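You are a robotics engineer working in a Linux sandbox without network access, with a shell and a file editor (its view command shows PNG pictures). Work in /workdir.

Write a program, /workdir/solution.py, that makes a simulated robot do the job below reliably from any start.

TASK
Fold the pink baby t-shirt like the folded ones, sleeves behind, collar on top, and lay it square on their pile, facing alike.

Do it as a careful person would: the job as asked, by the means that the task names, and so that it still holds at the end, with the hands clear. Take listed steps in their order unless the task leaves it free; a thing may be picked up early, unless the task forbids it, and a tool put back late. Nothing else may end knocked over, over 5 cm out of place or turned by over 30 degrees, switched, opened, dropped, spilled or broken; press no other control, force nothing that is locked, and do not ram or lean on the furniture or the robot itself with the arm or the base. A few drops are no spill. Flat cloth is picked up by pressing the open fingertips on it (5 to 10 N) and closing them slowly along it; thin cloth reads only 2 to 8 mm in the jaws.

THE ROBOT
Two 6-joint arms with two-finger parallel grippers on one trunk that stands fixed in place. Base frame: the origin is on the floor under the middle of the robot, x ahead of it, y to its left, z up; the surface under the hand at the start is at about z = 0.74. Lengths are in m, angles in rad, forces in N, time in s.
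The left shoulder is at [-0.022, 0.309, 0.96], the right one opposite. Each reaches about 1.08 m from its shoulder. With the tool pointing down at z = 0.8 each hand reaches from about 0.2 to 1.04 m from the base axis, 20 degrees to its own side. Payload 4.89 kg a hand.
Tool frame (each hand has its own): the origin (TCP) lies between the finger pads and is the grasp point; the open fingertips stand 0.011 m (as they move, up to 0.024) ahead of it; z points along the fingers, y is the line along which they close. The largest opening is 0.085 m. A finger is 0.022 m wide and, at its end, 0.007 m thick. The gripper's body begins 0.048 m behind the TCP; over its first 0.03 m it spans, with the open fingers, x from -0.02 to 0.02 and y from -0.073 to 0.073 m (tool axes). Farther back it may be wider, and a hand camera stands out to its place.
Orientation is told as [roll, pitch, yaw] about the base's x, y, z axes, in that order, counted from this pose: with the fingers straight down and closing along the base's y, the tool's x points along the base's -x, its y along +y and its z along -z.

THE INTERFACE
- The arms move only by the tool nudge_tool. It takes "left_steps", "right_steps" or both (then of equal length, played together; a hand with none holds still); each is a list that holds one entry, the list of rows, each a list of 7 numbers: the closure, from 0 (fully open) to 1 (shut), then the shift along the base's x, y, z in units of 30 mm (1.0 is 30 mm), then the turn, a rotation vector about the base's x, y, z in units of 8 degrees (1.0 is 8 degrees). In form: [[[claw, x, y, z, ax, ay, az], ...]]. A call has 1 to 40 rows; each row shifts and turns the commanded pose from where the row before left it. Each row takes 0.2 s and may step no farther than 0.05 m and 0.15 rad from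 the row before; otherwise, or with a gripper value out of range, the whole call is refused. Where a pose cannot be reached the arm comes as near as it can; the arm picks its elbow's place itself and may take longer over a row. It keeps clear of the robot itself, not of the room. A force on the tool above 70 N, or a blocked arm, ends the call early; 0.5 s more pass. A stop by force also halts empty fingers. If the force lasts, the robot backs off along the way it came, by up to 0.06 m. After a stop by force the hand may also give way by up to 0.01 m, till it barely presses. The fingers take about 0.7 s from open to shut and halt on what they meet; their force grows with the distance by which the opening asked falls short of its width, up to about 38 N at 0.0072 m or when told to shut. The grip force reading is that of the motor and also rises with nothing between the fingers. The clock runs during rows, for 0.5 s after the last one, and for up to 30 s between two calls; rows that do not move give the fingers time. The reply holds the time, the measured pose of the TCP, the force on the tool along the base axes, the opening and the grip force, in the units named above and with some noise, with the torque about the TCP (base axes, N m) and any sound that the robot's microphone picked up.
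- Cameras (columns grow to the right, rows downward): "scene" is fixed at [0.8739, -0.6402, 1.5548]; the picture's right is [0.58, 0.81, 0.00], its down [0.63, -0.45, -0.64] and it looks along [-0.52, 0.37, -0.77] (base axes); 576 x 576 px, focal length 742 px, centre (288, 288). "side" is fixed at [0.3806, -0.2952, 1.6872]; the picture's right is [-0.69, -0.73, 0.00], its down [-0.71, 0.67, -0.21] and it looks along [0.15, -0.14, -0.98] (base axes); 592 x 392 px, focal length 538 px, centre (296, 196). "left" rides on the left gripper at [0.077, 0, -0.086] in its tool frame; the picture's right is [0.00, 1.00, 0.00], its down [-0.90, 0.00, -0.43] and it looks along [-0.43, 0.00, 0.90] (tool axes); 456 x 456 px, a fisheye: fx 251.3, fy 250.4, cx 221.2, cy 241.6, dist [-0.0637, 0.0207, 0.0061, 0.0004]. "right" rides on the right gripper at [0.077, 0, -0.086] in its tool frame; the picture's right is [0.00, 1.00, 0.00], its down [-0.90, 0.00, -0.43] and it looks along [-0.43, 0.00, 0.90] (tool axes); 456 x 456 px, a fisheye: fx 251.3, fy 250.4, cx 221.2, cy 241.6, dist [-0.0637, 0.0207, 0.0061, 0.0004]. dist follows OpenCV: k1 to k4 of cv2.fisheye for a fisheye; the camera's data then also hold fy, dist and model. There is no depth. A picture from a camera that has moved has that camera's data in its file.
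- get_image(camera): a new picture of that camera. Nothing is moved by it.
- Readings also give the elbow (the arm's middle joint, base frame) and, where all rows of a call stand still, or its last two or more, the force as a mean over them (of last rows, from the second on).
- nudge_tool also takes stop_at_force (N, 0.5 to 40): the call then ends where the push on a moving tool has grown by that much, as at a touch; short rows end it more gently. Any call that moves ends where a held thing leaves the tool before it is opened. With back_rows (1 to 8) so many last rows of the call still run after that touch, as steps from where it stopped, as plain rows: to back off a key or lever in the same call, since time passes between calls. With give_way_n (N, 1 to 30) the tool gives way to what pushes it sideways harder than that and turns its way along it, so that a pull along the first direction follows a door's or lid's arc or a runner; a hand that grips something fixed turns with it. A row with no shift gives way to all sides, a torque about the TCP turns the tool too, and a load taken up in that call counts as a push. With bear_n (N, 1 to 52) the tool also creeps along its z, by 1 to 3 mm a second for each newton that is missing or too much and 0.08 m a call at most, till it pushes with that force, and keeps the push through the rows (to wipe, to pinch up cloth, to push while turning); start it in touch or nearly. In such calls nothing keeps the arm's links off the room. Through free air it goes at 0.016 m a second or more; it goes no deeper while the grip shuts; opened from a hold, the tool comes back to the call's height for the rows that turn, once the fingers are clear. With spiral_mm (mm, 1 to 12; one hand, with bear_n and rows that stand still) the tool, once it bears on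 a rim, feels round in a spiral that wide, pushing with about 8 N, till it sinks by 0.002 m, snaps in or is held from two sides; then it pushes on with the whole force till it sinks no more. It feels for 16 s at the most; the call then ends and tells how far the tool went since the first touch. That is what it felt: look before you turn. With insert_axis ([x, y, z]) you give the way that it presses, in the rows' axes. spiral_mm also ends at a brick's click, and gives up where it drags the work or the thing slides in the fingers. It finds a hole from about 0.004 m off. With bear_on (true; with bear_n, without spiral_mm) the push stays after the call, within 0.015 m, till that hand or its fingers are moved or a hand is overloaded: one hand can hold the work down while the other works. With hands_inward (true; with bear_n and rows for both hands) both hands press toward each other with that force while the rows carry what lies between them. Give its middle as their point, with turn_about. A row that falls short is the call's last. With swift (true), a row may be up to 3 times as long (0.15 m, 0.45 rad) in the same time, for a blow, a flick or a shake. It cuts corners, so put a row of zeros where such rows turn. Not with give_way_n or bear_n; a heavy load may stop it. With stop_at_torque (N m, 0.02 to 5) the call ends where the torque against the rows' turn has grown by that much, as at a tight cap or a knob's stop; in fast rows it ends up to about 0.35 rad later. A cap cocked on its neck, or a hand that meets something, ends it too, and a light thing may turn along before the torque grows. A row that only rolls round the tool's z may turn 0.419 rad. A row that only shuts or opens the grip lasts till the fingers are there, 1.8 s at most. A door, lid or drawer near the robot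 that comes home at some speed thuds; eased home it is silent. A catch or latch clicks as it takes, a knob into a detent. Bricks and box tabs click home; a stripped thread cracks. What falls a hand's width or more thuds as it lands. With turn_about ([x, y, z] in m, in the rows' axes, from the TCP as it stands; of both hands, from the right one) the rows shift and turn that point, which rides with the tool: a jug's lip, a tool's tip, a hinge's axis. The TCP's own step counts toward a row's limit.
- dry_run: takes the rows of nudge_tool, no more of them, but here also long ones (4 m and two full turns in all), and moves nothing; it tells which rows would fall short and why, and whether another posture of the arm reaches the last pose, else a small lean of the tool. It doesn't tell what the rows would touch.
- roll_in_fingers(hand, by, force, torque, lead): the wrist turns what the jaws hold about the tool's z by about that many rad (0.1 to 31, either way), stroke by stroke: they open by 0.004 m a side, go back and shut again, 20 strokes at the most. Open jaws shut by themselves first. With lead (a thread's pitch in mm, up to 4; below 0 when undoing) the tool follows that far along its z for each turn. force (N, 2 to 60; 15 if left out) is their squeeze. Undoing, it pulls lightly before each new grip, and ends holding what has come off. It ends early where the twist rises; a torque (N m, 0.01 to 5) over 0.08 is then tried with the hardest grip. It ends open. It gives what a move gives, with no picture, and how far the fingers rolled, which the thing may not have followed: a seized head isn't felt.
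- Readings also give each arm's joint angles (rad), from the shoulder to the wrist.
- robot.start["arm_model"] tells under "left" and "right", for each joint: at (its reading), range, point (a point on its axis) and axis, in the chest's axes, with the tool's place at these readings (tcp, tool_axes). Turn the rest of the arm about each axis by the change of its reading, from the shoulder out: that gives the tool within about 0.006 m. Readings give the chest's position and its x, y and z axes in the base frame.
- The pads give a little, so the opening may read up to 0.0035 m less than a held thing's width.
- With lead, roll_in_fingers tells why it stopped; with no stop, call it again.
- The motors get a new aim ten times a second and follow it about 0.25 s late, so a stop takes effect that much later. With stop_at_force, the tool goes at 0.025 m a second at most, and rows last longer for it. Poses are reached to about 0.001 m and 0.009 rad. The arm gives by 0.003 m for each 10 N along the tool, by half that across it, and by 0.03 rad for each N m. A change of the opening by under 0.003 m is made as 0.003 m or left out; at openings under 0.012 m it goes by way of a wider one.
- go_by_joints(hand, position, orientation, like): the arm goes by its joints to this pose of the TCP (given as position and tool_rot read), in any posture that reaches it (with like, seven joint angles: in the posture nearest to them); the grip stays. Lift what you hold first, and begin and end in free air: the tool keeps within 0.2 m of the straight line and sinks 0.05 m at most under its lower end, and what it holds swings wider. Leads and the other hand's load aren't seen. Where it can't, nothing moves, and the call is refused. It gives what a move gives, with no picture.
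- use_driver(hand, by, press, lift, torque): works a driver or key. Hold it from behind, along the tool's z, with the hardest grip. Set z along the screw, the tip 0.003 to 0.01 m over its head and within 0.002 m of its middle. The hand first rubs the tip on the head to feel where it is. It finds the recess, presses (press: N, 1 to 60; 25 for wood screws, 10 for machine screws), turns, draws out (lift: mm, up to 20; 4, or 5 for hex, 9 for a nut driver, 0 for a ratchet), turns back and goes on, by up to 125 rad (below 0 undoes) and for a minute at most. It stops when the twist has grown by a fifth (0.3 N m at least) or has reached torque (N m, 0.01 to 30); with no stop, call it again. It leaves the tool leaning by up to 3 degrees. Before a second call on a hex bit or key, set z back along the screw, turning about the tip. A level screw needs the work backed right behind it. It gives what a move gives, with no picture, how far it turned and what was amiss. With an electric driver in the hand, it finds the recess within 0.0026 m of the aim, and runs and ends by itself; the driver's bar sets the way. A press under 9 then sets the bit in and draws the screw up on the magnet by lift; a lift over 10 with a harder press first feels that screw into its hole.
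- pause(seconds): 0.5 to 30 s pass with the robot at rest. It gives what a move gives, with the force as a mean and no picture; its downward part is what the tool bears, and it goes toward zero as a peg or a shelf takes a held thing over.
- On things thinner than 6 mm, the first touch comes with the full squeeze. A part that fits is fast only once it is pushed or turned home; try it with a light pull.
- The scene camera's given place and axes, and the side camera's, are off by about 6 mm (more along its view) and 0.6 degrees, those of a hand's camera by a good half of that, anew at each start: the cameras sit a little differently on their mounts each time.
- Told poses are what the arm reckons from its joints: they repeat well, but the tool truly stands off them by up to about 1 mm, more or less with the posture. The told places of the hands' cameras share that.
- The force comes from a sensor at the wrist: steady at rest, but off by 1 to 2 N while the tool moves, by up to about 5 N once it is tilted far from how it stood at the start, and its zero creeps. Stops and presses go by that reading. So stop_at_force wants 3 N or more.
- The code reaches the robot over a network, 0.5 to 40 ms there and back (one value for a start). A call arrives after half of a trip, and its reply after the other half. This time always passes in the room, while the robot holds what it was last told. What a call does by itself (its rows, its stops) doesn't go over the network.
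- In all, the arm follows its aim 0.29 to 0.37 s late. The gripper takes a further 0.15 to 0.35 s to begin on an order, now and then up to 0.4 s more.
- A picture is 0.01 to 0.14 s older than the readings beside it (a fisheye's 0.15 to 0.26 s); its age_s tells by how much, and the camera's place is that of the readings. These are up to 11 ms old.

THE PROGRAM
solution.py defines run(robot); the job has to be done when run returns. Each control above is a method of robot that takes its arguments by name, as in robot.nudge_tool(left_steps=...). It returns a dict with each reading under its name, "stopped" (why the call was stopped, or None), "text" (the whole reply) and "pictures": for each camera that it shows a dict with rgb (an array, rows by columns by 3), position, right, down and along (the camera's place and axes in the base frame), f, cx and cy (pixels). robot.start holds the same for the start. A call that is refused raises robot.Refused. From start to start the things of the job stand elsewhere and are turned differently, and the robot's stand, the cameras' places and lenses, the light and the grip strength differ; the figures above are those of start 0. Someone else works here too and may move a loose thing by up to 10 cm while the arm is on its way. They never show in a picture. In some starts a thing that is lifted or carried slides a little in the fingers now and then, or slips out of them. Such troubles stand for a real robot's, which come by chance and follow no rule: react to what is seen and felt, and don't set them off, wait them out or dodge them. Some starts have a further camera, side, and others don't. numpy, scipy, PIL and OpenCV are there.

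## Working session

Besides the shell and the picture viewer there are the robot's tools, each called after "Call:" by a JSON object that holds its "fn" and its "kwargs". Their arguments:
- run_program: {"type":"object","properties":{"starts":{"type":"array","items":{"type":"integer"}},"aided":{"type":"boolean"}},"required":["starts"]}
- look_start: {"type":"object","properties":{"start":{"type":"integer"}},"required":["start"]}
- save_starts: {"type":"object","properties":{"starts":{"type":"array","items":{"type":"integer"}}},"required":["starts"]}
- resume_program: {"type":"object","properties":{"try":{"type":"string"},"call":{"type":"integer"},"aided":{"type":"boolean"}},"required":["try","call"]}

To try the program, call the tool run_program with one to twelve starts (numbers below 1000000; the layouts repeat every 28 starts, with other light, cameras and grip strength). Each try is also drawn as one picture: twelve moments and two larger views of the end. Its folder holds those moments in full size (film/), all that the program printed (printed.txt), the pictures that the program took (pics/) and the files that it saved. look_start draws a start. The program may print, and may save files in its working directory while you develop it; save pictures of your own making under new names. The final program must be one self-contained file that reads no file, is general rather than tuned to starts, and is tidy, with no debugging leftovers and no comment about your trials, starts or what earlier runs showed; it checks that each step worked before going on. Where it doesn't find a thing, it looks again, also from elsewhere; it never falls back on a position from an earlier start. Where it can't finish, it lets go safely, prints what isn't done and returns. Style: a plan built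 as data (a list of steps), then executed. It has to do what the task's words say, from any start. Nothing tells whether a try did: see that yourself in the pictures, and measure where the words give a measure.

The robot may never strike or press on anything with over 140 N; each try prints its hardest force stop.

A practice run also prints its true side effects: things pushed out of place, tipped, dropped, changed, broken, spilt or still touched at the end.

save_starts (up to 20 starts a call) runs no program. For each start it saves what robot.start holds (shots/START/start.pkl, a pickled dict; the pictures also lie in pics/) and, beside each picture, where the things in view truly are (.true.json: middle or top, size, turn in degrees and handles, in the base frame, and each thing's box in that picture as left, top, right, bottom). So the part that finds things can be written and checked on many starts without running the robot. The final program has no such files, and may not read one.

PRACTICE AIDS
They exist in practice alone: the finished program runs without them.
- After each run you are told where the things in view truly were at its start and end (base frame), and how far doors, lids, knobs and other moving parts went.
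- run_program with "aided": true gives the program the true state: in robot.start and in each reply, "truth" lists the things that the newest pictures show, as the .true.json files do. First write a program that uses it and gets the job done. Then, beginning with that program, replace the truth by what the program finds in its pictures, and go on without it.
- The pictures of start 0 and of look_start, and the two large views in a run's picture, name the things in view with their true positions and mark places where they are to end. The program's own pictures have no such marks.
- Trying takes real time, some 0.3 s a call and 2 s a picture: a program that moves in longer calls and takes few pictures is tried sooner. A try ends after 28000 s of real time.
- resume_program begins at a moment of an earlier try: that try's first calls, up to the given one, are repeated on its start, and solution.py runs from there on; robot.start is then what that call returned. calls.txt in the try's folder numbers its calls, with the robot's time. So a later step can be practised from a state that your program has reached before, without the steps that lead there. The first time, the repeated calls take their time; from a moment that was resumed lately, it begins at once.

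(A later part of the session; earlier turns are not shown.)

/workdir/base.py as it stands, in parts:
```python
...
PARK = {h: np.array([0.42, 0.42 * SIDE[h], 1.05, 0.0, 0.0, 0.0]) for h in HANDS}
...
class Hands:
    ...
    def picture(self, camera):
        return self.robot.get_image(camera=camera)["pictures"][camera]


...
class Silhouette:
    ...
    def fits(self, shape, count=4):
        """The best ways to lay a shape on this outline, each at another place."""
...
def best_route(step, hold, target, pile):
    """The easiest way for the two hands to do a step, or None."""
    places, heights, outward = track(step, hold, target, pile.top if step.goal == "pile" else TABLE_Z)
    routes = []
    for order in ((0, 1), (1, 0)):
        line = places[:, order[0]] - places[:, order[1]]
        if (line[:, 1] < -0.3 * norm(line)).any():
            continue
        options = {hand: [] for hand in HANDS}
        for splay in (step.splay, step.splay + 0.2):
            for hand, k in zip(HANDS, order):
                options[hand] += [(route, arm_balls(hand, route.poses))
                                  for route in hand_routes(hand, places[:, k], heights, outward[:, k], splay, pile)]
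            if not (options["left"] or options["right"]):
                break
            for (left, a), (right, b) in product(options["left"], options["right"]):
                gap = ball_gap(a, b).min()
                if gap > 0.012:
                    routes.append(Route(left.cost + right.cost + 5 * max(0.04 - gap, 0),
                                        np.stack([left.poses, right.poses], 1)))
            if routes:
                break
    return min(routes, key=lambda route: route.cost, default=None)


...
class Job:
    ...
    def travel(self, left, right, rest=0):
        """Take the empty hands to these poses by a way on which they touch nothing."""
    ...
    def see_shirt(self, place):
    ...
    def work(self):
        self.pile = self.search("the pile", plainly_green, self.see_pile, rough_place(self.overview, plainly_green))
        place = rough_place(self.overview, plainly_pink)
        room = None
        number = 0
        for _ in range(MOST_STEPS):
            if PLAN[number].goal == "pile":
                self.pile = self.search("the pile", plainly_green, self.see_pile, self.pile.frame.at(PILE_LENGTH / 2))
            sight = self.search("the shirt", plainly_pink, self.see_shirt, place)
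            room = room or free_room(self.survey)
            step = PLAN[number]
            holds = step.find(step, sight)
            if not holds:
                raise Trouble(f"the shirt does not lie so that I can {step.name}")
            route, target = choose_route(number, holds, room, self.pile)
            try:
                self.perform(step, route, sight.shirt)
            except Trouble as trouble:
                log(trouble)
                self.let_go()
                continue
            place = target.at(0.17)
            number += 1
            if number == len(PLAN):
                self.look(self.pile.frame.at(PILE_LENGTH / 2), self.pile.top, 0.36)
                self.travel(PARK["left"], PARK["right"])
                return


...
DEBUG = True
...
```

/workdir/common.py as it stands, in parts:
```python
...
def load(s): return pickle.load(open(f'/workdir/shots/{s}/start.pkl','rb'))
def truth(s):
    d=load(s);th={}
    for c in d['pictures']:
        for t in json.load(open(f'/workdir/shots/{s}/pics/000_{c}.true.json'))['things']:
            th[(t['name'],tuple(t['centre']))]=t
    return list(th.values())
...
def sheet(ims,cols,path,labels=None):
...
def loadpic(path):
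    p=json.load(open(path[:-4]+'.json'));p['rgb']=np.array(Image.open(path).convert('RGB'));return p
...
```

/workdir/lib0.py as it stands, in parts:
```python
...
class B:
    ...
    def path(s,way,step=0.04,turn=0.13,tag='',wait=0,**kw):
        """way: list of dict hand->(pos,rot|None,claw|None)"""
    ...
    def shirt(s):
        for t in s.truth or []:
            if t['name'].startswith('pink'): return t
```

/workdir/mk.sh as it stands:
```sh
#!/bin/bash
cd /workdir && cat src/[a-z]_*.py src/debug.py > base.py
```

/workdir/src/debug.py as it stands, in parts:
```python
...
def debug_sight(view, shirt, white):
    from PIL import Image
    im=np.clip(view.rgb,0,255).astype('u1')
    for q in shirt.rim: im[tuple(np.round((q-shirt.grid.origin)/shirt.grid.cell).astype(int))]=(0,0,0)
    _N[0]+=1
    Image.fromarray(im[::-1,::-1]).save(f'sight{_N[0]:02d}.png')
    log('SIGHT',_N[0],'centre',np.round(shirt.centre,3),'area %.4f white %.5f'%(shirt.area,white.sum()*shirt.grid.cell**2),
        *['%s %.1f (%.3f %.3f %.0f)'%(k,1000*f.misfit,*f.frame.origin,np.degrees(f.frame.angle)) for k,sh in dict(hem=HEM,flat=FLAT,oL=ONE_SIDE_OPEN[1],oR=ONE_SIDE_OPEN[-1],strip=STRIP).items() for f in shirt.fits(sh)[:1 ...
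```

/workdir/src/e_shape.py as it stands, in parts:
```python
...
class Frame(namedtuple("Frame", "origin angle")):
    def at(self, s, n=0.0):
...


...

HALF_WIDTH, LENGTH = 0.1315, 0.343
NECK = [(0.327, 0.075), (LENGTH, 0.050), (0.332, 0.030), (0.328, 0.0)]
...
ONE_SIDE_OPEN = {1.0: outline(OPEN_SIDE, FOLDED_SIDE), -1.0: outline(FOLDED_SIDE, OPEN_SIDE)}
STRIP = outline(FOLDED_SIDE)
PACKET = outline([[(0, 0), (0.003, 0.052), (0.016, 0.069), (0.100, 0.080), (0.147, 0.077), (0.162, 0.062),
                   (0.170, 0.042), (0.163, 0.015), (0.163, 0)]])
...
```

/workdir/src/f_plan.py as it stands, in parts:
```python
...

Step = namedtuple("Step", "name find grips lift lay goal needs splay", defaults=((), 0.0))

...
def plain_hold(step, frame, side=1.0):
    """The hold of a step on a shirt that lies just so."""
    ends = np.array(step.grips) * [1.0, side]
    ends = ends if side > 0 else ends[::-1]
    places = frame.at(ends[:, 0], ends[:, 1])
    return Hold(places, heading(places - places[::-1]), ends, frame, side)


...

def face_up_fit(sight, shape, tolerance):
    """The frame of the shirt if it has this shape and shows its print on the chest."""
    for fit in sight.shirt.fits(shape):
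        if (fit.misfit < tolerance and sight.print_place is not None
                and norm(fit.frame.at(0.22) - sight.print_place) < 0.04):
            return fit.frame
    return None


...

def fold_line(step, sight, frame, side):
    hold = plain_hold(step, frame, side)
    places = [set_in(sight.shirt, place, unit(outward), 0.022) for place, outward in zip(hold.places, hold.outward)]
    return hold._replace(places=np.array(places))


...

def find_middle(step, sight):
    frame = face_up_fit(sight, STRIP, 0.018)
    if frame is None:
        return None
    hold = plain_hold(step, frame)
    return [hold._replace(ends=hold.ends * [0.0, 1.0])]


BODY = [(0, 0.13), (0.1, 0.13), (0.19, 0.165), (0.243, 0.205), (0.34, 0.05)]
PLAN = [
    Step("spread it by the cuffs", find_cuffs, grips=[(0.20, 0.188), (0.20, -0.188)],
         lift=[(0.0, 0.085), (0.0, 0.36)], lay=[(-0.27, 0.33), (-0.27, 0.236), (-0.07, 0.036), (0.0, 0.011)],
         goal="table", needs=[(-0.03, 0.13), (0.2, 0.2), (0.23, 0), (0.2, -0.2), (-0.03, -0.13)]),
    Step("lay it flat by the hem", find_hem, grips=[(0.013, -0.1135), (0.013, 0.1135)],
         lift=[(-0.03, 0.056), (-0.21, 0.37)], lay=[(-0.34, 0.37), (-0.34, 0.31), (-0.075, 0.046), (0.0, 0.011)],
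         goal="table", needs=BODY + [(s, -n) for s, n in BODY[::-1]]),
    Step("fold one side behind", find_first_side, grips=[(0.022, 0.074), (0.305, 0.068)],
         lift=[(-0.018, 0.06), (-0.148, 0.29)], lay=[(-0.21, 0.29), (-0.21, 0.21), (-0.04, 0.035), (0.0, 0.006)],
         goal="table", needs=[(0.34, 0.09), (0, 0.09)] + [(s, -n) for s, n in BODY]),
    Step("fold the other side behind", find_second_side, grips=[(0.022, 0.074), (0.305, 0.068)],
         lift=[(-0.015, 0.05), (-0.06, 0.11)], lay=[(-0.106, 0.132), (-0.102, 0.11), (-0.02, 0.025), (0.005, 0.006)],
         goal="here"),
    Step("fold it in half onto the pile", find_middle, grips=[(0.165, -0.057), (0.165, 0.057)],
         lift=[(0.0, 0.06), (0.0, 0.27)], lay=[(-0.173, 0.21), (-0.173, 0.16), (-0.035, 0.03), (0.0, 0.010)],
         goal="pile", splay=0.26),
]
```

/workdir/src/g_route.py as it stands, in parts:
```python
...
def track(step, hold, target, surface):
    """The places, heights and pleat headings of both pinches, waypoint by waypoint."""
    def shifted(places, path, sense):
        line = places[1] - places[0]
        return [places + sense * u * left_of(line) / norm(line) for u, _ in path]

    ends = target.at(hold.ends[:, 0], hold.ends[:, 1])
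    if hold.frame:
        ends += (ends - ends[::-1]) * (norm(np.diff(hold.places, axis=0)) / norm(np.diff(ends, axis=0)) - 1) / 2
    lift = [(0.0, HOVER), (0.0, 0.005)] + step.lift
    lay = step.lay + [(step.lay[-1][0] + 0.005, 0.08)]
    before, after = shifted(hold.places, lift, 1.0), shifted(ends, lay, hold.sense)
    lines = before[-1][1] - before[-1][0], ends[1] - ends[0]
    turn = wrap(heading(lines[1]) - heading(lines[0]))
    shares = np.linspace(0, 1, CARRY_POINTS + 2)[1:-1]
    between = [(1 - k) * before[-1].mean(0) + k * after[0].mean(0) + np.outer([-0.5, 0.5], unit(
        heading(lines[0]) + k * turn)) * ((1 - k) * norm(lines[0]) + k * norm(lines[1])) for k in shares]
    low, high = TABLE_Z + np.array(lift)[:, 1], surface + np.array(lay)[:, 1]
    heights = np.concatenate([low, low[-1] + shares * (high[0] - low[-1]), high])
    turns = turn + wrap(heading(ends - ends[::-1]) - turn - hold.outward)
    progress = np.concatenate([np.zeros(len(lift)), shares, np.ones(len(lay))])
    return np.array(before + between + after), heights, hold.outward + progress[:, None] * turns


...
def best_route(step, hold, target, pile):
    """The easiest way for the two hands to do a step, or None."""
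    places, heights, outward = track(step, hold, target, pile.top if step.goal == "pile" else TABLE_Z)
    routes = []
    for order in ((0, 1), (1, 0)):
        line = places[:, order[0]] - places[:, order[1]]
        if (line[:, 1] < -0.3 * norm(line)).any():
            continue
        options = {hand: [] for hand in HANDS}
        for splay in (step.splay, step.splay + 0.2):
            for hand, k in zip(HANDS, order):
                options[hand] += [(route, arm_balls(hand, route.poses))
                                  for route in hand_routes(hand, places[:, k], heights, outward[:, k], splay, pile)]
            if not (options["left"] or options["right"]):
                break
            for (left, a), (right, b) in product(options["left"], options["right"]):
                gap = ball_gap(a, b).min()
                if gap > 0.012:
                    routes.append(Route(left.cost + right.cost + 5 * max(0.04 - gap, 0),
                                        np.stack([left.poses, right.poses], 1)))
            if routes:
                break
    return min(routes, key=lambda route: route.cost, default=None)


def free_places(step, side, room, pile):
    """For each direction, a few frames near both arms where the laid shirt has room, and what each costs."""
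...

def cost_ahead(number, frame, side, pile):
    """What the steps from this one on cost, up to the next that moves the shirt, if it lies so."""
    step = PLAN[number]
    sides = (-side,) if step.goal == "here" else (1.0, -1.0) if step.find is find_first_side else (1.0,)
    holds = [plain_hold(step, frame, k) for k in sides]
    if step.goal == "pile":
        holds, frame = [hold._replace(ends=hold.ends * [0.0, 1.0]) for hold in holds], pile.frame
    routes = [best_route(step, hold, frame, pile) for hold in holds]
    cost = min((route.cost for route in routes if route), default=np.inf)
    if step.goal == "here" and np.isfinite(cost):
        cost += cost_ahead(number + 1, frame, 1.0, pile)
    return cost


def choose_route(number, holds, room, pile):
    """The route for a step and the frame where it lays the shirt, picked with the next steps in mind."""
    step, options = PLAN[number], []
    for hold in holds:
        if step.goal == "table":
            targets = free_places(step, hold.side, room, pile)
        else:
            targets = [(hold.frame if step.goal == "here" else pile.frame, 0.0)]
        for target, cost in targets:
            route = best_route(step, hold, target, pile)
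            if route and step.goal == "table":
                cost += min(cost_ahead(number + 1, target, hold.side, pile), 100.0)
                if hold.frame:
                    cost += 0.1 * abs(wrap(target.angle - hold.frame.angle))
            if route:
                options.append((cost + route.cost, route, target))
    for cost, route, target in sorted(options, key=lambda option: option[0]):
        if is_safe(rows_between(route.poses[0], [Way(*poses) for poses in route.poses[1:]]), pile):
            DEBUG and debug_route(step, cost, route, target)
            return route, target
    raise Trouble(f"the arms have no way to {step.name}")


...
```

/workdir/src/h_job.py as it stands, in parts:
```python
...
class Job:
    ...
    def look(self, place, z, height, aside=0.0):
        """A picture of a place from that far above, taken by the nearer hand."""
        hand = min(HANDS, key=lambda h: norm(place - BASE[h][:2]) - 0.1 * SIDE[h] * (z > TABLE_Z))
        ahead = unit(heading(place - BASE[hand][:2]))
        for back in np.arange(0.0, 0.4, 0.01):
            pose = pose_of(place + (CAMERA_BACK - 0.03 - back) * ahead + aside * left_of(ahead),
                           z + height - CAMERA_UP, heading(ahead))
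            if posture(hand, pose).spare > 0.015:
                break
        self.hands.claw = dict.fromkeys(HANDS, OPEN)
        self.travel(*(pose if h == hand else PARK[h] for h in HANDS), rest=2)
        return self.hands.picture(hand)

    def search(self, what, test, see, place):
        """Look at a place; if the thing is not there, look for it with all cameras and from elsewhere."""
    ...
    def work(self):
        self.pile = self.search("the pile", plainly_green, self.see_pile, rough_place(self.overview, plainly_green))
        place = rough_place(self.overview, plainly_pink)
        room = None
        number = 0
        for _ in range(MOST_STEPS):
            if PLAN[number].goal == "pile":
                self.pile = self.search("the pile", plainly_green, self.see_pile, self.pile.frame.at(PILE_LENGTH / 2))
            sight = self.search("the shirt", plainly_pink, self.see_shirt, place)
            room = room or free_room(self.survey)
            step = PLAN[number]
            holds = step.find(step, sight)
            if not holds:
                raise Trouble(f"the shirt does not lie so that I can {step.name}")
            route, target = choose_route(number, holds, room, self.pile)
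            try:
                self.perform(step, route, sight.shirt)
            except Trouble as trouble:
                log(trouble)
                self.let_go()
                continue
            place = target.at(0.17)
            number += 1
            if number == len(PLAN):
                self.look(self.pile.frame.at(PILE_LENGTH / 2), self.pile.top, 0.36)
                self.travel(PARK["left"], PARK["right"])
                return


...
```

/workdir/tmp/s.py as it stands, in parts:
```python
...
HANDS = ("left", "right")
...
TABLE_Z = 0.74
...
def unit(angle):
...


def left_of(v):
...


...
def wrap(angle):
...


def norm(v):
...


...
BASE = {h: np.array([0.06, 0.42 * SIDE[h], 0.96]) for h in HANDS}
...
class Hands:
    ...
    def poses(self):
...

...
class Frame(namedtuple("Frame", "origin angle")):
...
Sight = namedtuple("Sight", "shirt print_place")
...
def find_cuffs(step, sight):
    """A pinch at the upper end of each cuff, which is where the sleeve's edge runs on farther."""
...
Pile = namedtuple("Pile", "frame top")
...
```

View /workdir/tmp/a.png

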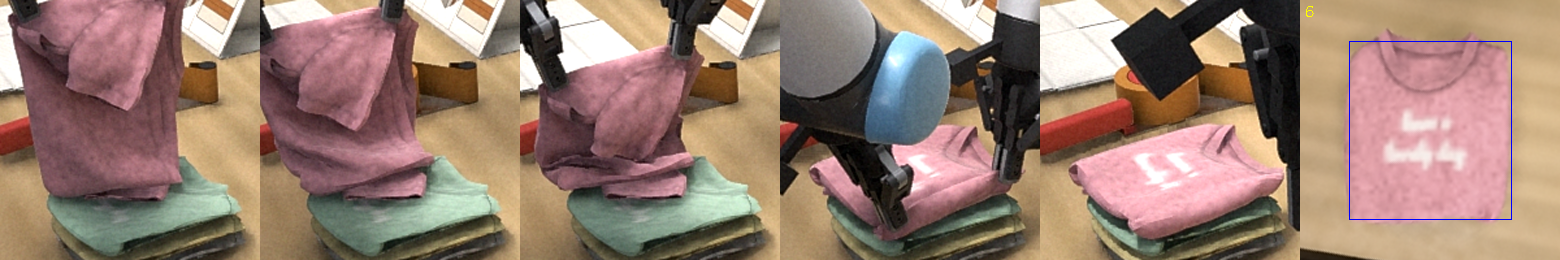

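```bash
cd /workdir && rm -rf src_v2 && cp -r src src_v2 && python - <<'E'
import re
s=open('src/e_shape.py').read()
a=s.index("HALF_WIDTH, LENGTH");b=s.index("PACKET = ")
s=s[:a]+'''HALF_WIDTH = 0.1315
CUFF = np.vstack([outline([[(0, 0), (0, 0.040), (0.012, 0.040)]])]
                 + [(s, n, 0.008) for s in (0.0, 0.003) for n in (-0.048, 0.048)])
HEM = outline([[(0, 0), (0, HALF_WIDTH), (0.08, HALF_WIDTH)]])
FLAT = outline([[(0, 0), (0, HALF_WIDTH), (0.16, HALF_WIDTH)],
                [(0.308, 0.115), (0.327, 0.075), (0.343, 0.050), (0.332, 0.030), (0.328, 0.0)]])
HALVED = outline([[(0, 0), (0, 0.125)], [(0.160, 0.090), (0.168, 0.050), (0.165, 0.0)]])
'''+s[b:]
open('src/e_shape.py','w').write(s)

s=open('src/f_plan.py').read()
a=s.index("def fold_line");
s=s[:a]+'''def find_middle(step, sight):
    frame = face_up_fit(sight, FLAT, 0.012, 0.22)
    return frame and [plain_hold(step, frame)]


def find_side(step, sight):
    frame = face_up_fit(sight, HALVED, 0.022, 0.06)
    if frame is None:
        return None
    frame = frame._replace(origin=frame.at(0.0, frame.local(sight.print_place)[1]))
    return [plain_hold(step, frame, side) for side in step.sides]


def both_sides(corners):
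    return corners + [(s, -n) for s, n in corners[::-1]]


PLAN = [
    Step("spread it by the cuffs", find_cuffs, grips=[(0.20, 0.188), (0.20, -0.188)],
         lift=[(0.0, 0.085), (0.0, 0.36)], lay=[(-0.27, 0.33), (-0.27, 0.236), (-0.07, 0.036), (0.0, 0.011)],
         needs=both_sides([(-0.03, 0.13), (0.2, 0.2), (0.23, 0.05)])),
    Step("lay it flat by the hem", find_hem, grips=[(0.013, -0.1135), (0.013, 0.1135)],
         lift=[(-0.03, 0.056), (-0.21, 0.37)], lay=[(-0.34, 0.37), (-0.34, 0.31), (-0.075, 0.046), (0.0, 0.011)],
         needs=both_sides([(0, 0.13), (0.1, 0.13), (0.19, 0.165), (0.243, 0.205), (0.34, 0.05)])),
    Step("fold the lower half behind", find_middle, grips=[(0.172, -0.105), (0.172, 0.105)], ends=[(0.015, -0.105), (0.015, 0.105)],
         lift=[(0.0, 0.06), (0.0, 0.21)], lay=[(-0.165, 0.21), (-0.16, 0.16), (-0.033, 0.035), (0.0, 0.008)],
         needs=both_sides([(0, 0.15), (0.075, 0.205), (0.175, 0.05)])),
    Step("fold the sleeves behind, onto the pile", find_side, grips=[(0.022, 0.075), (0.143, 0.075)], ends=[(0.022, 0.060), (0.143, 0.060)],
         lift=[(-0.015, 0.05), (-0.135, 0.33)],
         lay=[(0.015, 0.30), (0.0, 0.265), ((-0.12, -0.10), 0.195), ((-0.19, -0.16), 0.145), ((-0.125, -0.11), 0.118),
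              (-0.03, 0.035), (0.0, 0.016)],
         sides=(1.0, -1.0), splays=(0.2, 0.4, 0.0, 0.6)),
]
'''
s=s.replace('''Step = namedtuple("Step", "name find grips lift lay goal needs splay", defaults=((), 0.0))''','''Step = namedtuple("Step", "name find grips lift lay ends needs sides splays", defaults=(None, None, (1.0,), (0.0, 0.2)))''')
s=s.replace('''    ends = np.array(step.grips) * [1.0, side]
    ends = ends if side > 0 else ends[::-1]
    places = frame.at(ends[:, 0], ends[:, 1])
''','''    grips, ends = (np.array(points)[::int(side)] * [1.0, side] for points in (step.grips, step.ends or step.grips))
    places = frame.at(*grips.T)
''')
s=s.replace("def face_up_fit(sight, shape, tolerance):","def face_up_fit(sight, shape, tolerance, chest):").replace("fit.frame.at(0.22)","fit.frame.at(chest)")
open('src/f_plan.py','w').write(s)

s=open('src/e_shape.py').read()
s=s.replace('''* left_of(ahead)


def outline''','''* left_of(ahead)

    def local(self, places):
        """s and n of these places."""
        ahead = unit(self.angle)
        return (places - self.origin) @ np.column_stack([ahead, left_of(ahead)])


def outline''')
open('src/e_shape.py','w').write(s)

s=open('src/g_route.py').read()
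s=s.replace("return [places + sense * u * left_of(line) / norm(line) for u, _ in path]","return [places + sense * np.reshape(u, (-1, 1))[::int(hold.side)] * left_of(line) / norm(line) for u, _ in path]")
s=s.replace("low, high = TABLE_Z + np.array(lift)[:, 1], surface + np.array(lay)[:, 1]","low, high = TABLE_Z + np.array([z for _, z in lift]), surface + np.array([z for _, z in lay])")
s=s.replace('pile.top if step.goal == "pile" else TABLE_Z','TABLE_Z if step.needs else pile.top')
s=s.replace("for splay in (step.splay, step.splay + 0.2):","for splay in step.splays:")
a=s.index("def cost_ahead");b=s.index("    for cost, route, target in sorted")
s=s[:a]+'''def cost_ahead(step, frame, pile):
    """What a step costs if the shirt lies so."""
    routes = [best_route(step, plain_hold(step, frame, side), frame if step.needs else pile.frame, pile)
              for side in step.sides]
    return min((route.cost for route in routes if route), default=100.0)


def choose_route(number, holds, room, pile):
    """The route for a step and the frame where it lays the shirt, picked with the next step in mind."""
    step, options = PLAN[number], []
    for hold in holds:
        for target, cost in free_places(step, hold.side, room, pile) if step.needs else [(pile.frame, 0.0)]:
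            route = best_route(step, hold, target, pile)
            if route and step.needs:
                cost += cost_ahead(PLAN[number + 1], target, pile)
                if hold.frame:
                    cost += 0.1 * abs(wrap(target.angle - hold.frame.angle))
            if route:
                options.append((cost + route.cost, route, target))
'''+s[b:]
open('src/g_route.py','w').write(s)
s=open('src/h_job.py').read()
s=s.replace('if PLAN[number].goal == "pile":','if not PLAN[number].needs:').replace("place = target.at(0.17)","place = target.at(*np.mean(step.needs or [(0, 0)], 0))")
open('src/h_job.py','w').write(s)
s=open('src/debug.py').read()
s=s.replace("oL=ONE_SIDE_OPEN[1],oR=ONE_SIDE_OPEN[-1],strip=STRIP","half=HALVED")
open('src/debug.py','w').write(s)
E
./mk.sh; cat tmp/env.py tmp/p1.py
```

```text
import sys,glob,time,pickle,os
sys.path.insert(0,'/workdir');sys.path.insert(0,'/workdir/tmp')
from common import *
import base
from base import *
base.log=print
np.set_printoptions(linewidth=200,suppress=True,precision=3)
def why(step,hold,target,pile,extra=0,orders=((0,1),(1,0))):
    places, heights, outward = track(step, hold, target, pile.top if step.goal == "pile" else TABLE_Z)
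    keep=base.is_clear;base.is_clear=lambda *a:True
    for a,b in orders:
        line = places[:, a] - places[:, b]
        if (line[:, 1] < -0.3 * norm(line)).any(): continue
        R={h:list(hand_routes(h,places[:,k],heights,outward[:,k],step.splay+extra,pile)) for h,k in (('left',a),('right',b))}
        for h in HANDS:
            for r in R[h]:
                st=posture(h,r.poses);c,rad=arm_balls(h,r.poses);g=np.full(c.shape[:-1],TABLE_Z);g[off_pile(pile,c[...,:2])<rad+.01]=pile.top
                print(h,'spare',(st.spare*1000).astype(int),'roll %.1f %.1f'%(st.roll.min(),st.roll.max()),'gnd',((c[...,2]-rad-g).min(-1)*1000).astype(int),'lean',np.degrees(norm(r.poses[:,4:])).astype(int))
        for l in R['left']:
            for r in R['right']: print('gap',(arm_gap(l.poses,r.poses)*1000).astype(int))
    base.is_clear=keep
import sys,glob,time
sys.path.insert(0,'/workdir');sys.path.insert(0,'/workdir/tmp')
from common import *
import base
from base import *
base.log=print
def room_of(pics,heap):
    G=Grid((0.75,0.0),0.8,0.005)
    m=np.zeros((G.size,G.size),bool)
    for p in pics:
        v=TopView(p,G,TABLE_Z);m|=ndimage.binary_opening(table_cells(v)|plainly_pink(v),iterations=1)
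    m=ndimage.binary_opening(ndimage.binary_closing(m,iterations=2),iterations=5)
    return Silhouette(blobs(m,G.cell,0)[0],G,) ,m
from v4 import sil
ims=[]
for s in eval(sys.argv[1]):
    f=[x for x in sorted(glob.glob(f'runs/012_start{s}/pics/*.png')) if '/000_' not in x]
    st=list(load(s)['pictures'].values());P=[loadpic(x) for x in f]
    v,S=sil(P[1],rough_place(st,plainly_green),0.79,green_cells);F=S.fits(PACKET);pile=Pile(F[0].frame,0.8)
    v,S=sil(P[2],rough_place(st,plainly_pink))
    room=free_room(P[:3]);m=room.mask
    print('== start',s)
    im=np.dstack([room.mask*120+m*60]*3).astype('u1');G=room.grid
    def poly(pts,col):
        cv2.polylines(im,[np.round((pts-G.origin)/G.cell)[:,::-1].astype('i4')],True,col,1)
    poly(pile.frame.at(np.array([0,0,.175,.175]),np.array([.08,-.08,-.08,.08])),(0,255,0));poly(S.rim,(255,120,200))
    holds=find_cuffs(PLAN[0],Sight(S,None))
    try:
      for k,step in enumerate(PLAN):
        t=time.time()
        route,target=choose_route(k,holds,room,pile)
        if step.needs:
            side=holds[0].side
            if k==2:
                mid=route.poses[-2,:,:2].mean(0);side=np.sign((mid-target.origin)@left_of(unit(target.angle)))
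            c=np.array(step.needs)*[1,side];poly(target.at(c[:,0],c[:,1]),[(255,0,0),(255,255,0),(0,0,255)][k])
        if k<4:
            n=PLAN[k+1]
            holds=[plain_hold(n,target,q) for q in {0:(1,),1:(1,-1),2:(-side,),3:(1,)}[k]]
            if k==3: holds=[h._replace(ends=h.ends*[0,1]) for h in holds]
        if time.time()-t>6: print('slow',time.time()-t)
    except Trouble as e: print(e)
    pickle.dump((room,pile,S),open(f'tmp/scene{s}.pkl','wb'))
    ims.append(im[::-1,::-1][40:280])
sheet(ims,4,'tmp/a.png')
```

```bash
cd /workdir && ls tmp/*.pkl | tr '\n' ' '; sed -i 's/pile.top if step.goal == "pile" else TABLE_Z/TABLE_Z if step.needs else pile.top/; s/step.splay+extra/step.splays[0]+extra/' tmp/env.py && cat >> tmp/env.py <<'E'
def true_pile(s):
    T=[t for t in truth(s%28) if 'folded' in t['name']]
    t=max(T,key=lambda t:t['centre'][2]) if T else dict(centre=[.914,.274,.79],yaw=-135)
    a=np.radians(t['yaw']+90);return Pile(Frame(np.array(t['centre'][:2])-.087*unit(a),a),0.8)
def true_heap(s):
    return np.array([t for t in truth(s%28) if 'pink' in t['name']][0]['centre'][:2])
E
cat > tmp/p4.py <<'E'
from env import *
step=PLAN[3]
for s in range(28):
    pile=true_pile(s);c=pile.frame.at(.087)
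    out=[]
    for side in (1.,-1.):
        best=None
        for ang in (pile.frame.angle+d for d in (0,.5,-.5,1,-1)):
            F=Frame(np.array([.6,c[1]-.3 if c[1]>0 else c[1]+.3])-.087*unit(ang),ang)
            r=best_route(step,plain_hold(step,F,side),pile.frame,pile)
            if r and (best is None or r.cost<best.cost): best=r
        out.append('   ---   ' if best is None else '%.2f max %s end %s'%(best.cost,np.degrees(norm(best.poses[-8:,:,4:]).max(0)).astype(int),np.degrees(norm(best.poses[-2,:,4:])).astype(int)))
    print(s,c,'%.0f'%np.degrees(pile.frame.angle),'dist',[round(norm(c-BASE[h][:2]),2).item() for h in HANDS],'heap',true_heap(s),*out,sep='  ')
E
cd tmp && python p4.py
```

```text
tmp/scene0.pkl tmp/scene1.pkl tmp/scene11.pkl tmp/scene12.pkl tmp/scene14.pkl tmp/scene18.pkl tmp/scene21.pkl tmp/scene4.pkl 0  [ 0.608 -0.139]  -2  dist  [0.78, 0.62]  heap  [ 0.663 -0.352]  0.42 max [11 11] end [11 11]  0.45 max [17 11] end [ 9 11]
1  [0.751 0.026]  -33  dist  [0.8, 0.82]  heap  [ 0.79  -0.241]  0.41 max [11 25] end [11 10]  0.33 max [11 17] end [11 11]
2  [0.714 0.207]  -17  dist  [0.69, 0.91]  heap  [ 0.621 -0.143]  0.96 max [11 42] end [11 22]  0.50 max [11 38] end [11  9]
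3  [0.769 0.029]  -4  dist  [0.81, 0.84]  heap  [ 0.614 -0.329]  0.93 max [22 24] end [22  8]  0.80 max [22 20] end [22  9]
4  [ 0.741 -0.119]  -4  dist  [0.87, 0.74]  heap  [ 0.628 -0.402]  0.69 max [22 11] end [22 11]  0.76 max [22 11] end [22 11]
5  [ 0.655 -0.02 ]  3  dist  [0.74, 0.72]  heap  [ 0.616 -0.252]  0.39 max [11 11] end [11 11]  0.67 max [12 22] end [11 22]
6  [0.528 0.073]  9  dist  [0.58, 0.68]  heap  [ 0.664 -0.265]  0.37 max [11 11] end [11 11]  0.42 max [11 11] end [11 11]
7  [0.914 0.274]  -45  dist  [0.87, 1.1]  heap  [ 0.805 -0.015]     ---        ---   
8  [0.749 0.04 ]  23  dist  [0.79, 0.83]  heap  [ 0.687 -0.181]  0.35 max [11 11] end [11 11]  0.42 max [18 11] end [ 9 11]
9  [0.739 0.24 ]  23  dist  [0.7, 0.95]  heap  [ 0.643 -0.044]  0.40 max [11 24] end [11 11]  0.42 max [11 20] end [11 11]
10  [0.724 0.047]  38  dist  [0.76, 0.81]  heap  [ 0.658 -0.231]  0.29 max [11 11] end [11 11]  0.34 max [17 11] end [11 11]
11  [0.854 0.266]  24  dist  [0.81, 1.05]  heap  [ 0.758 -0.114]  0.51 max [12 43] end [11 25]  0.48 max [20 38] end [ 6 17]
12  [ 0.617 -0.096]  -33  dist  [0.76, 0.64]  heap  [ 0.585 -0.295]  0.29 max [11 11] end [11 11]  0.29 max [11 11] end [11 11]
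13  [ 0.628 -0.042]  3  dist  [0.73, 0.68]  heap  [ 0.726 -0.335]  0.37 max [11 11] end [11 11]  0.43 max [11 11] end [11 11]
14  [ 0.648 -0.103]  -28  dist  [0.79, 0.67]  heap  [ 0.721 -0.369]  0.34 max [11 11] end [11 11]  0.29 max [11 11] end [11 11]
15  [ 0.588 -0.041]  -13  dist  [0.7, 0.65]  heap  [ 0.698 -0.369]  0.40 max [11 11] end [11 11]  0.33 max [11 11] end [11 11]
16  [0.773 0.126]  18  dist  [0.77, 0.9]  heap  [ 0.732 -0.203]  0.42 max [11 15] end [11 11]  0.58 max [16 22] end [11 22]
17  [ 0.605 -0.001]  -8  dist  [0.69, 0.69]  heap  [ 0.627 -0.395]  0.65 max [11 22] end [11 22]  0.35 max [11 11] end [11 11]
18  [ 0.804 -0.017]  15  dist  [0.86, 0.85]  heap  [ 0.747 -0.421]  0.76 max [26 22] end [ 9 22]  1.00 max [30 22] end [14 22]
19  [ 0.667 -0.047]  -36  dist  [0.77, 0.71]  heap  [ 0.746 -0.344]  0.33 max [11 11] end [11 11]  0.29 max [11 11] end [11 11]
20  [0.845 0.216]  -21  dist  [0.81, 1.01]  heap  [ 0.804 -0.065]     ---        ---   
21  [ 0.76  -0.039]  5  dist  [0.84, 0.8]  heap  [ 0.763 -0.355]  0.76 max [20 22] end [11 22]  0.90 max [25 22] end [ 9 22]
22  [0.872 0.314]  -35  dist  [0.82, 1.09]  heap  [ 0.775 -0.029]     ---        ---   
23  [0.815 0.355]  -10  dist  [0.76, 1.08]  heap  [0.759 0.056]     ---        ---   
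24  [0.488 0.168]  -16  dist  [0.5, 0.73]  heap  [ 0.583 -0.098]  0.32 max [11 11] end [11 11]  0.29 max [11 11] end [11 11]
25  [0.914 0.274]  -45  dist  [0.87, 1.1]  heap  [ 0.788 -0.324]     ---        ---   
26  [0.733 0.244]  -35  dist  [0.7, 0.95]  heap  [ 0.655 -0.112]  1.10 max [11 50] end [11 31]  0.44 max [11 45] end [11 11]
27  [ 0.639 -0.072]  27  dist  [0.76, 0.68]  heap  [ 0.61  -0.374]  0.29 max [11 11] end [11 11]  0.34 max [17 11] end [11 11]
```

```bash
cd /workdir && sed -i 's/line\[:, 1\] < -0.3 \* norm(line)/line[:, 1] < -0.6 * norm(line)/' src/g_route.py tmp/env.py && ./mk.sh && cat > tmp/p5.py <<'E'
from env import *
import os;os.chdir('/workdir')
ims=[]
for s in eval(sys.argv[1]):
    room,pile,S=pickle.load(open(f'tmp/scene{s}.pkl','rb'))
    print('== start',s)
    im=np.dstack([room.mask*150]*3).astype('u1');G=room.grid
    def poly(pts,col):
        cv2.polylines(im,[np.round((pts-G.origin)/G.cell)[:,::-1].astype('i4')],True,col,1)
    poly(pile.frame.at(np.array([0,0,.175,.175]),np.array([.08,-.08,-.08,.08])),(0,255,0));poly(S.rim,(255,120,200))
    holds=find_cuffs(PLAN[0],Sight(S,None))
    try:
      for k,step in enumerate(PLAN):
        t=time.time()
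        route,target=choose_route(k,holds,room,pile)
        if step.needs:
            c=np.array(step.needs);poly(target.at(c[:,0],c[:,1]),[(255,0,0),(255,255,0),(0,0,255)][k])
            n=PLAN[k+1];holds=[plain_hold(n,target,q) for q in n.sides]
        if time.time()-t>6: print('slow %.0f'%(time.time()-t))
    except Trouble as e: print(e)
    ims.append(im[::-1,::-1][60:260])
sheet(ims,4,'tmp/a.png')
E
cd tmp && time python p5.py 0,1,4,11,12,14,18,21 | sed 's/ROUTE //; s/: cost/ /' | cut -c1-170
```

```text
== start 0
spread it by the cuffs  0.56 own 0.11 target [ 0.509 -0.506] 15 lean pinch [0. 0.] max [19.  0.] end [3. 0.] gap 0.031
lay it flat by the hem  0.95 own 0.38 target [ 0.498 -0.55 ] 30 lean pinch [7. 0.] max [38.  5.] end [11.  0.] gap 0.070
fold the lower half behind  0.69 own 0.29 target [ 0.779 -0.074] 30 lean pinch [14.  0.] max [19. 28.] end [0. 0.] gap 0.064
fold the sleeves behind, onto the pile  0.41 own 0.41 target [ 0.516 -0.138] -2 lean pinch [ 5. 11.] max [38. 11.] end [11. 11.] gap 0.013
== start 1
spread it by the cuffs  0.42 own 0.24 target [ 0.665 -0.351] 45 lean pinch [ 5. 11.] max [24. 11.] end [0. 9.] gap 0.052
lay it flat by the hem  0.38 own 0.23 target [ 0.618 -0.41 ] 30 lean pinch [0. 0.] max [38. 28.] end [0. 0.] gap 0.045
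fold the lower half behind  0.79 own 0.29 target [ 0.696 -0.169] -60 lean pinch [7. 0.] max [52.  0.] end [3. 0.] gap 0.056
fold the sleeves behind, onto the pile  0.34 own 0.34 target [0.675 0.069] -32 lean pinch [11. 11.] max [21. 17.] end [11. 11.] gap 0.034
== start 4
spread it by the cuffs  0.53 own 0.31 target [ 0.544 -0.491] 30 lean pinch [11.  0.] max [26.  0.] end [11.  0.] gap 0.012
lay it flat by the hem  0.59 own 0.27 target [ 0.518 -0.53 ] 30 lean pinch [5. 0.] max [38.  9.] end [9. 0.] gap 0.055
fold the lower half behind  1.02 own 0.19 target [ 0.459 -0.281] 0 lean pinch [11.  0.] max [19.  0.] end [0. 0.] gap 0.064
fold the sleeves behind, onto the pile  0.76 own 0.76 target [ 0.655 -0.119] -3 lean pinch [23. 11.] max [23. 11.] end [23. 11.] gap 0.017
== start 11
spread it by the cuffs  0.22 own 0.05 target [ 0.58  -0.099] 0 lean pinch [0. 0.] max [0. 0.] end [0. 0.] gap 0.072
lay it flat by the hem  0.20 own 0.13 target [ 0.551 -0.092] 0 lean pinch [0. 0.] max [28. 14.] end [0. 0.] gap 0.081
fold the lower half behind  0.60 own 0.05 target [ 0.619 -0.094] 30 lean pinch [0. 0.] max [0. 0.] end [0. 0.] gap 0.064
fold the sleeves behind, onto the pile  0.50 own 0.50 target [0.771 0.221] 24 lean pinch [ 7. 11.] max [20. 39.] end [ 7. 14.] gap 0.014
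== start 12
spread it by the cuffs  0.48 own 0.05 target [ 0.549 -0.466] 15 lean pinch [0. 0.] max [5. 0.] end [3. 0.] gap 0.046
lay it flat by the hem  0.64 own 0.36 target [ 0.56  -0.432] 15 lean pinch [2. 0.] max [52. 14.] end [0. 0.] gap 0.080
fold the lower half behind  0.70 own 0.26 target [ 0.487 -0.399] 15 lean pinch [14.  0.] max [19.  0.] end [0. 0.] gap 0.064
fold the sleeves behind, onto the pile  0.45 own 0.45 target [ 0.541 -0.052] -32 lean pinch [11. 11.] max [37. 11.] end [11. 11.] gap 0.013
== start 14
spread it by the cuffs  0.95 own 0.27 target [ 0.584 -0.511] 30 lean pinch [14.  0.] max [28.  0.] end [0. 0.] gap 0.041
lay it flat by the hem  1.13 own 0.53 target [ 0.491 -0.432] 0 lean pinch [14.  0.] max [74.  5.] end [11.  0.] gap 0.085
fold the lower half behind  1.03 own 0.66 target [ 0.737 -0.203] -30 lean pinch [18.  0.] max [56.  0.] end [3. 0.] gap 0.045
fold the sleeves behind, onto the pile  0.31 own 0.31 target [ 0.569 -0.066] -28 lean pinch [11.  9.] max [30. 11.] end [11. 11.] gap 0.029
== start 18
spread it by the cuffs  1.61 own 1.32 target [ 0.645 -0.391] 45 lean pinch [36.  0.] max [42.  0.] end [11.  0.] gap 0.045
lay it flat by the hem  0.48 own 0.24 target [ 0.646 -0.461] 45 lean pinch [0. 0.] max [28. 28.] end [9. 0.] gap 0.037
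fold the lower half behind  0.87 own 0.14 target [ 0.619 -0.334] 30 lean pinch [9. 0.] max [14.  0.] end [0. 0.] gap 0.045
fold the sleeves behind, onto the pile  0.70 own 0.70 target [ 0.724 -0.048] 16 lean pinch [ 3. 11.] max [51. 11.] end [15. 11.] gap 0.015
== start 21
spread it by the cuffs  1.43 own 1.27 target [ 0.625 -0.431] 45 lean pinch [34.  0.] max [36.  0.] end [11.  0.] gap 0.018
lay it flat by the hem  0.40 own 0.15 target [ 0.586 -0.461] 45 lean pinch [2. 0.] max [19. 14.] end [3. 0.] gap 0.034
fold the lower half behind  0.69 own 0.08 target [ 0.579 -0.374] 30 lean pinch [0. 0.] max [9. 0.] end [0. 0.] gap 0.034
fold the sleeves behind, onto the pile  0.58 own 0.58 target [ 0.67  -0.053] 7 lean pinch [ 3. 11.] max [52. 11.] end [17. 11.] gap 0.015
real	0m21.447s
user	0m21.527s
sys	0m0.072s
```

View /workdir/tmp/a.png

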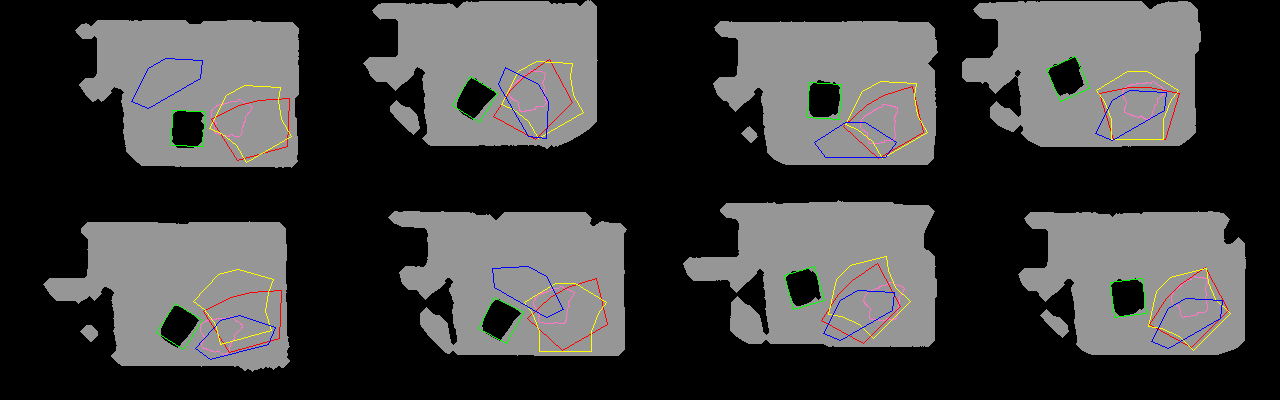

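```bash
cd /workdir && python - <<'E'
s=open('src/g_route.py').read()
s=s.replace("if gap > 0.012:","if gap > 0.02:").replace("5 * max(0.04 - gap, 0)","5 * max(0.045 - gap, 0)")
open('src/g_route.py','w').write(s)
s=open('src/f_plan.py').read()
s=s.replace("lift=[(0.0, 0.06), (0.0, 0.21)], lay=[(-0.165, 0.21), (-0.16, 0.16)","lift=[(0.0, 0.06), (0.0, 0.25)], lay=[(-0.17, 0.23), (-0.163, 0.165)")
s=s.replace("splays=(0.2, 0.4, 0.0, 0.6)","splays=(0.2, 0.33, 0.0, 0.5)")
open('src/f_plan.py','w').write(s)
s=open('src/h_job.py').read()
s=s.replace("""                self.travel(PARK["left"], PARK["right"])
""","""                self.travel(PARK["left"], PARK["right"])
                DEBUG and self.hands.picture('scene')
""")
open('src/h_job.py','w').write(s)
E
./mk.sh; cp base.py solution.py; cd tmp; python p5.py 0,4,11,14,18,21 | sed 's/ROUTE //; s/: cost/ /' | cut -c1-170 | grep -v "^spread\|^lay"; cd ..; python - <<'E'
import sys;sys.path.insert(0,'tmp')
from env import *
import glob
for f in ['runs/020_start6/pics/'+sorted(x for x in os.listdir('runs/020_start6/pics') if x.endswith('right.png'))[1]]:
    p=loadpic(f);job=Job.__new__(Job);job.survey=[];job.look=lambda *a:p
    os.chdir('tmp');sight,_=job.see_shirt(np.array([.613,-.223]))
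    print(sight.shirt.fits(HALVED),sight.print_place,find_side(PLAN[3],sight))
E
```

```text
== start 0
fold the lower half behind  0.73 own 0.29 target [ 0.779 -0.074] 30 lean pinch [14.  0.] max [24. 28.] end [0. 0.] gap 0.064
fold the sleeves behind, onto the pile  0.43 own 0.43 target [ 0.516 -0.138] -2 lean pinch [ 5. 11.] max [41. 11.] end [19. 11.] gap 0.023
== start 4
fold the lower half behind  1.16 own 0.20 target [ 0.459 -0.281] 0 lean pinch [11.  0.] max [24.  0.] end [0. 0.] gap 0.064
fold the sleeves behind, onto the pile  0.90 own 0.90 target [ 0.655 -0.119] -3 lean pinch [29.  0.] max [29.  0.] end [29.  0.] gap 0.025
== start 11
fold the lower half behind  0.64 own 0.05 target [0.619 0.006] 30 lean pinch [0. 0.] max [0. 5.] end [0. 0.] gap 0.064
fold the sleeves behind, onto the pile  0.53 own 0.53 target [0.771 0.221] 24 lean pinch [11. 11.] max [20. 39.] end [ 7. 14.] gap 0.026
== start 14
fold the lower half behind  1.10 own 0.70 target [ 0.737 -0.203] -30 lean pinch [18.  0.] max [61.  0.] end [3. 0.] gap 0.045
fold the sleeves behind, onto the pile  0.34 own 0.34 target [ 0.569 -0.066] -28 lean pinch [11.  9.] max [30. 11.] end [11. 11.] gap 0.029
== start 18
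fold the lower half behind  0.83 own 0.15 target [ 0.619 -0.334] 30 lean pinch [9. 0.] max [19.  0.] end [0. 0.] gap 0.045
fold the sleeves behind, onto the pile  0.65 own 0.65 target [ 0.724 -0.048] 16 lean pinch [ 2. 19.] max [46. 19.] end [10. 19.] gap 0.026
== start 21
fold the lower half behind  0.82 own 0.20 target [ 0.579 -0.374] 30 lean pinch [11.  0.] max [19.  0.] end [0. 0.] gap 0.045
fold the sleeves behind, onto the pile  0.63 own 0.63 target [ 0.67  -0.053] 7 lean pinch [ 2. 19.] max [46. 19.] end [11. 19.] gap 0.024
SIGHT 1 centre [ 0.613 -0.223] area 0.0501 white 0.00156 hem 23.8 (0.570 -0.298 60) half 11.5 (0.575 -0.296 60)
[Fit(frame=Frame(origin=array([ 0.575, -0.296]), angle=np.float64(1.049097064240181)), misfit=np.float64(0.011507053600624203)), Fit(frame=Frame(origin=array([ 0.662, -0.158]), angle=np.float64(-2.0960965595650984)), misfit=np.float64(0.01589035451039672)), Fit(frame=Frame(origin=array([ 0.652, -0.153]), angle=np.float64(-2.078596319271968)), misfit=np.float64(0.015906388651579617)), Fit(frame=Frame(origin=array([ 0.652, -0.153]), angle=np.float64(-2.0785899232926592)), misfit=np.float64(0.015906978644430636))] [ 0.6   -0.233] [Hold(places=array([[ 0.513, -0.235],
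       [ 0.573, -0.13 ]]), outward=array([-2.092,  1.049]), ends=array([[0.022, 0.06 ],
       [0.143, 0.06 ]]), frame=Frame(origin=array([ 0.567, -0.291]), angle=np.float64(1.049097064240181)), side=1.0, sense=1.0), Hold(places=array([[ 0.703, -0.205],
       [ 0.643, -0.309]]), outward=array([ 1.049, -2.092]), ends=array([[ 0.143, -0.06 ],
       [ 0.022, -0.06 ]]), frame=Frame(origin=array([ 0.567, -0.291]), angle=np.float64(1.049097064240181)), side=-1.0, sense=1.0)]
```

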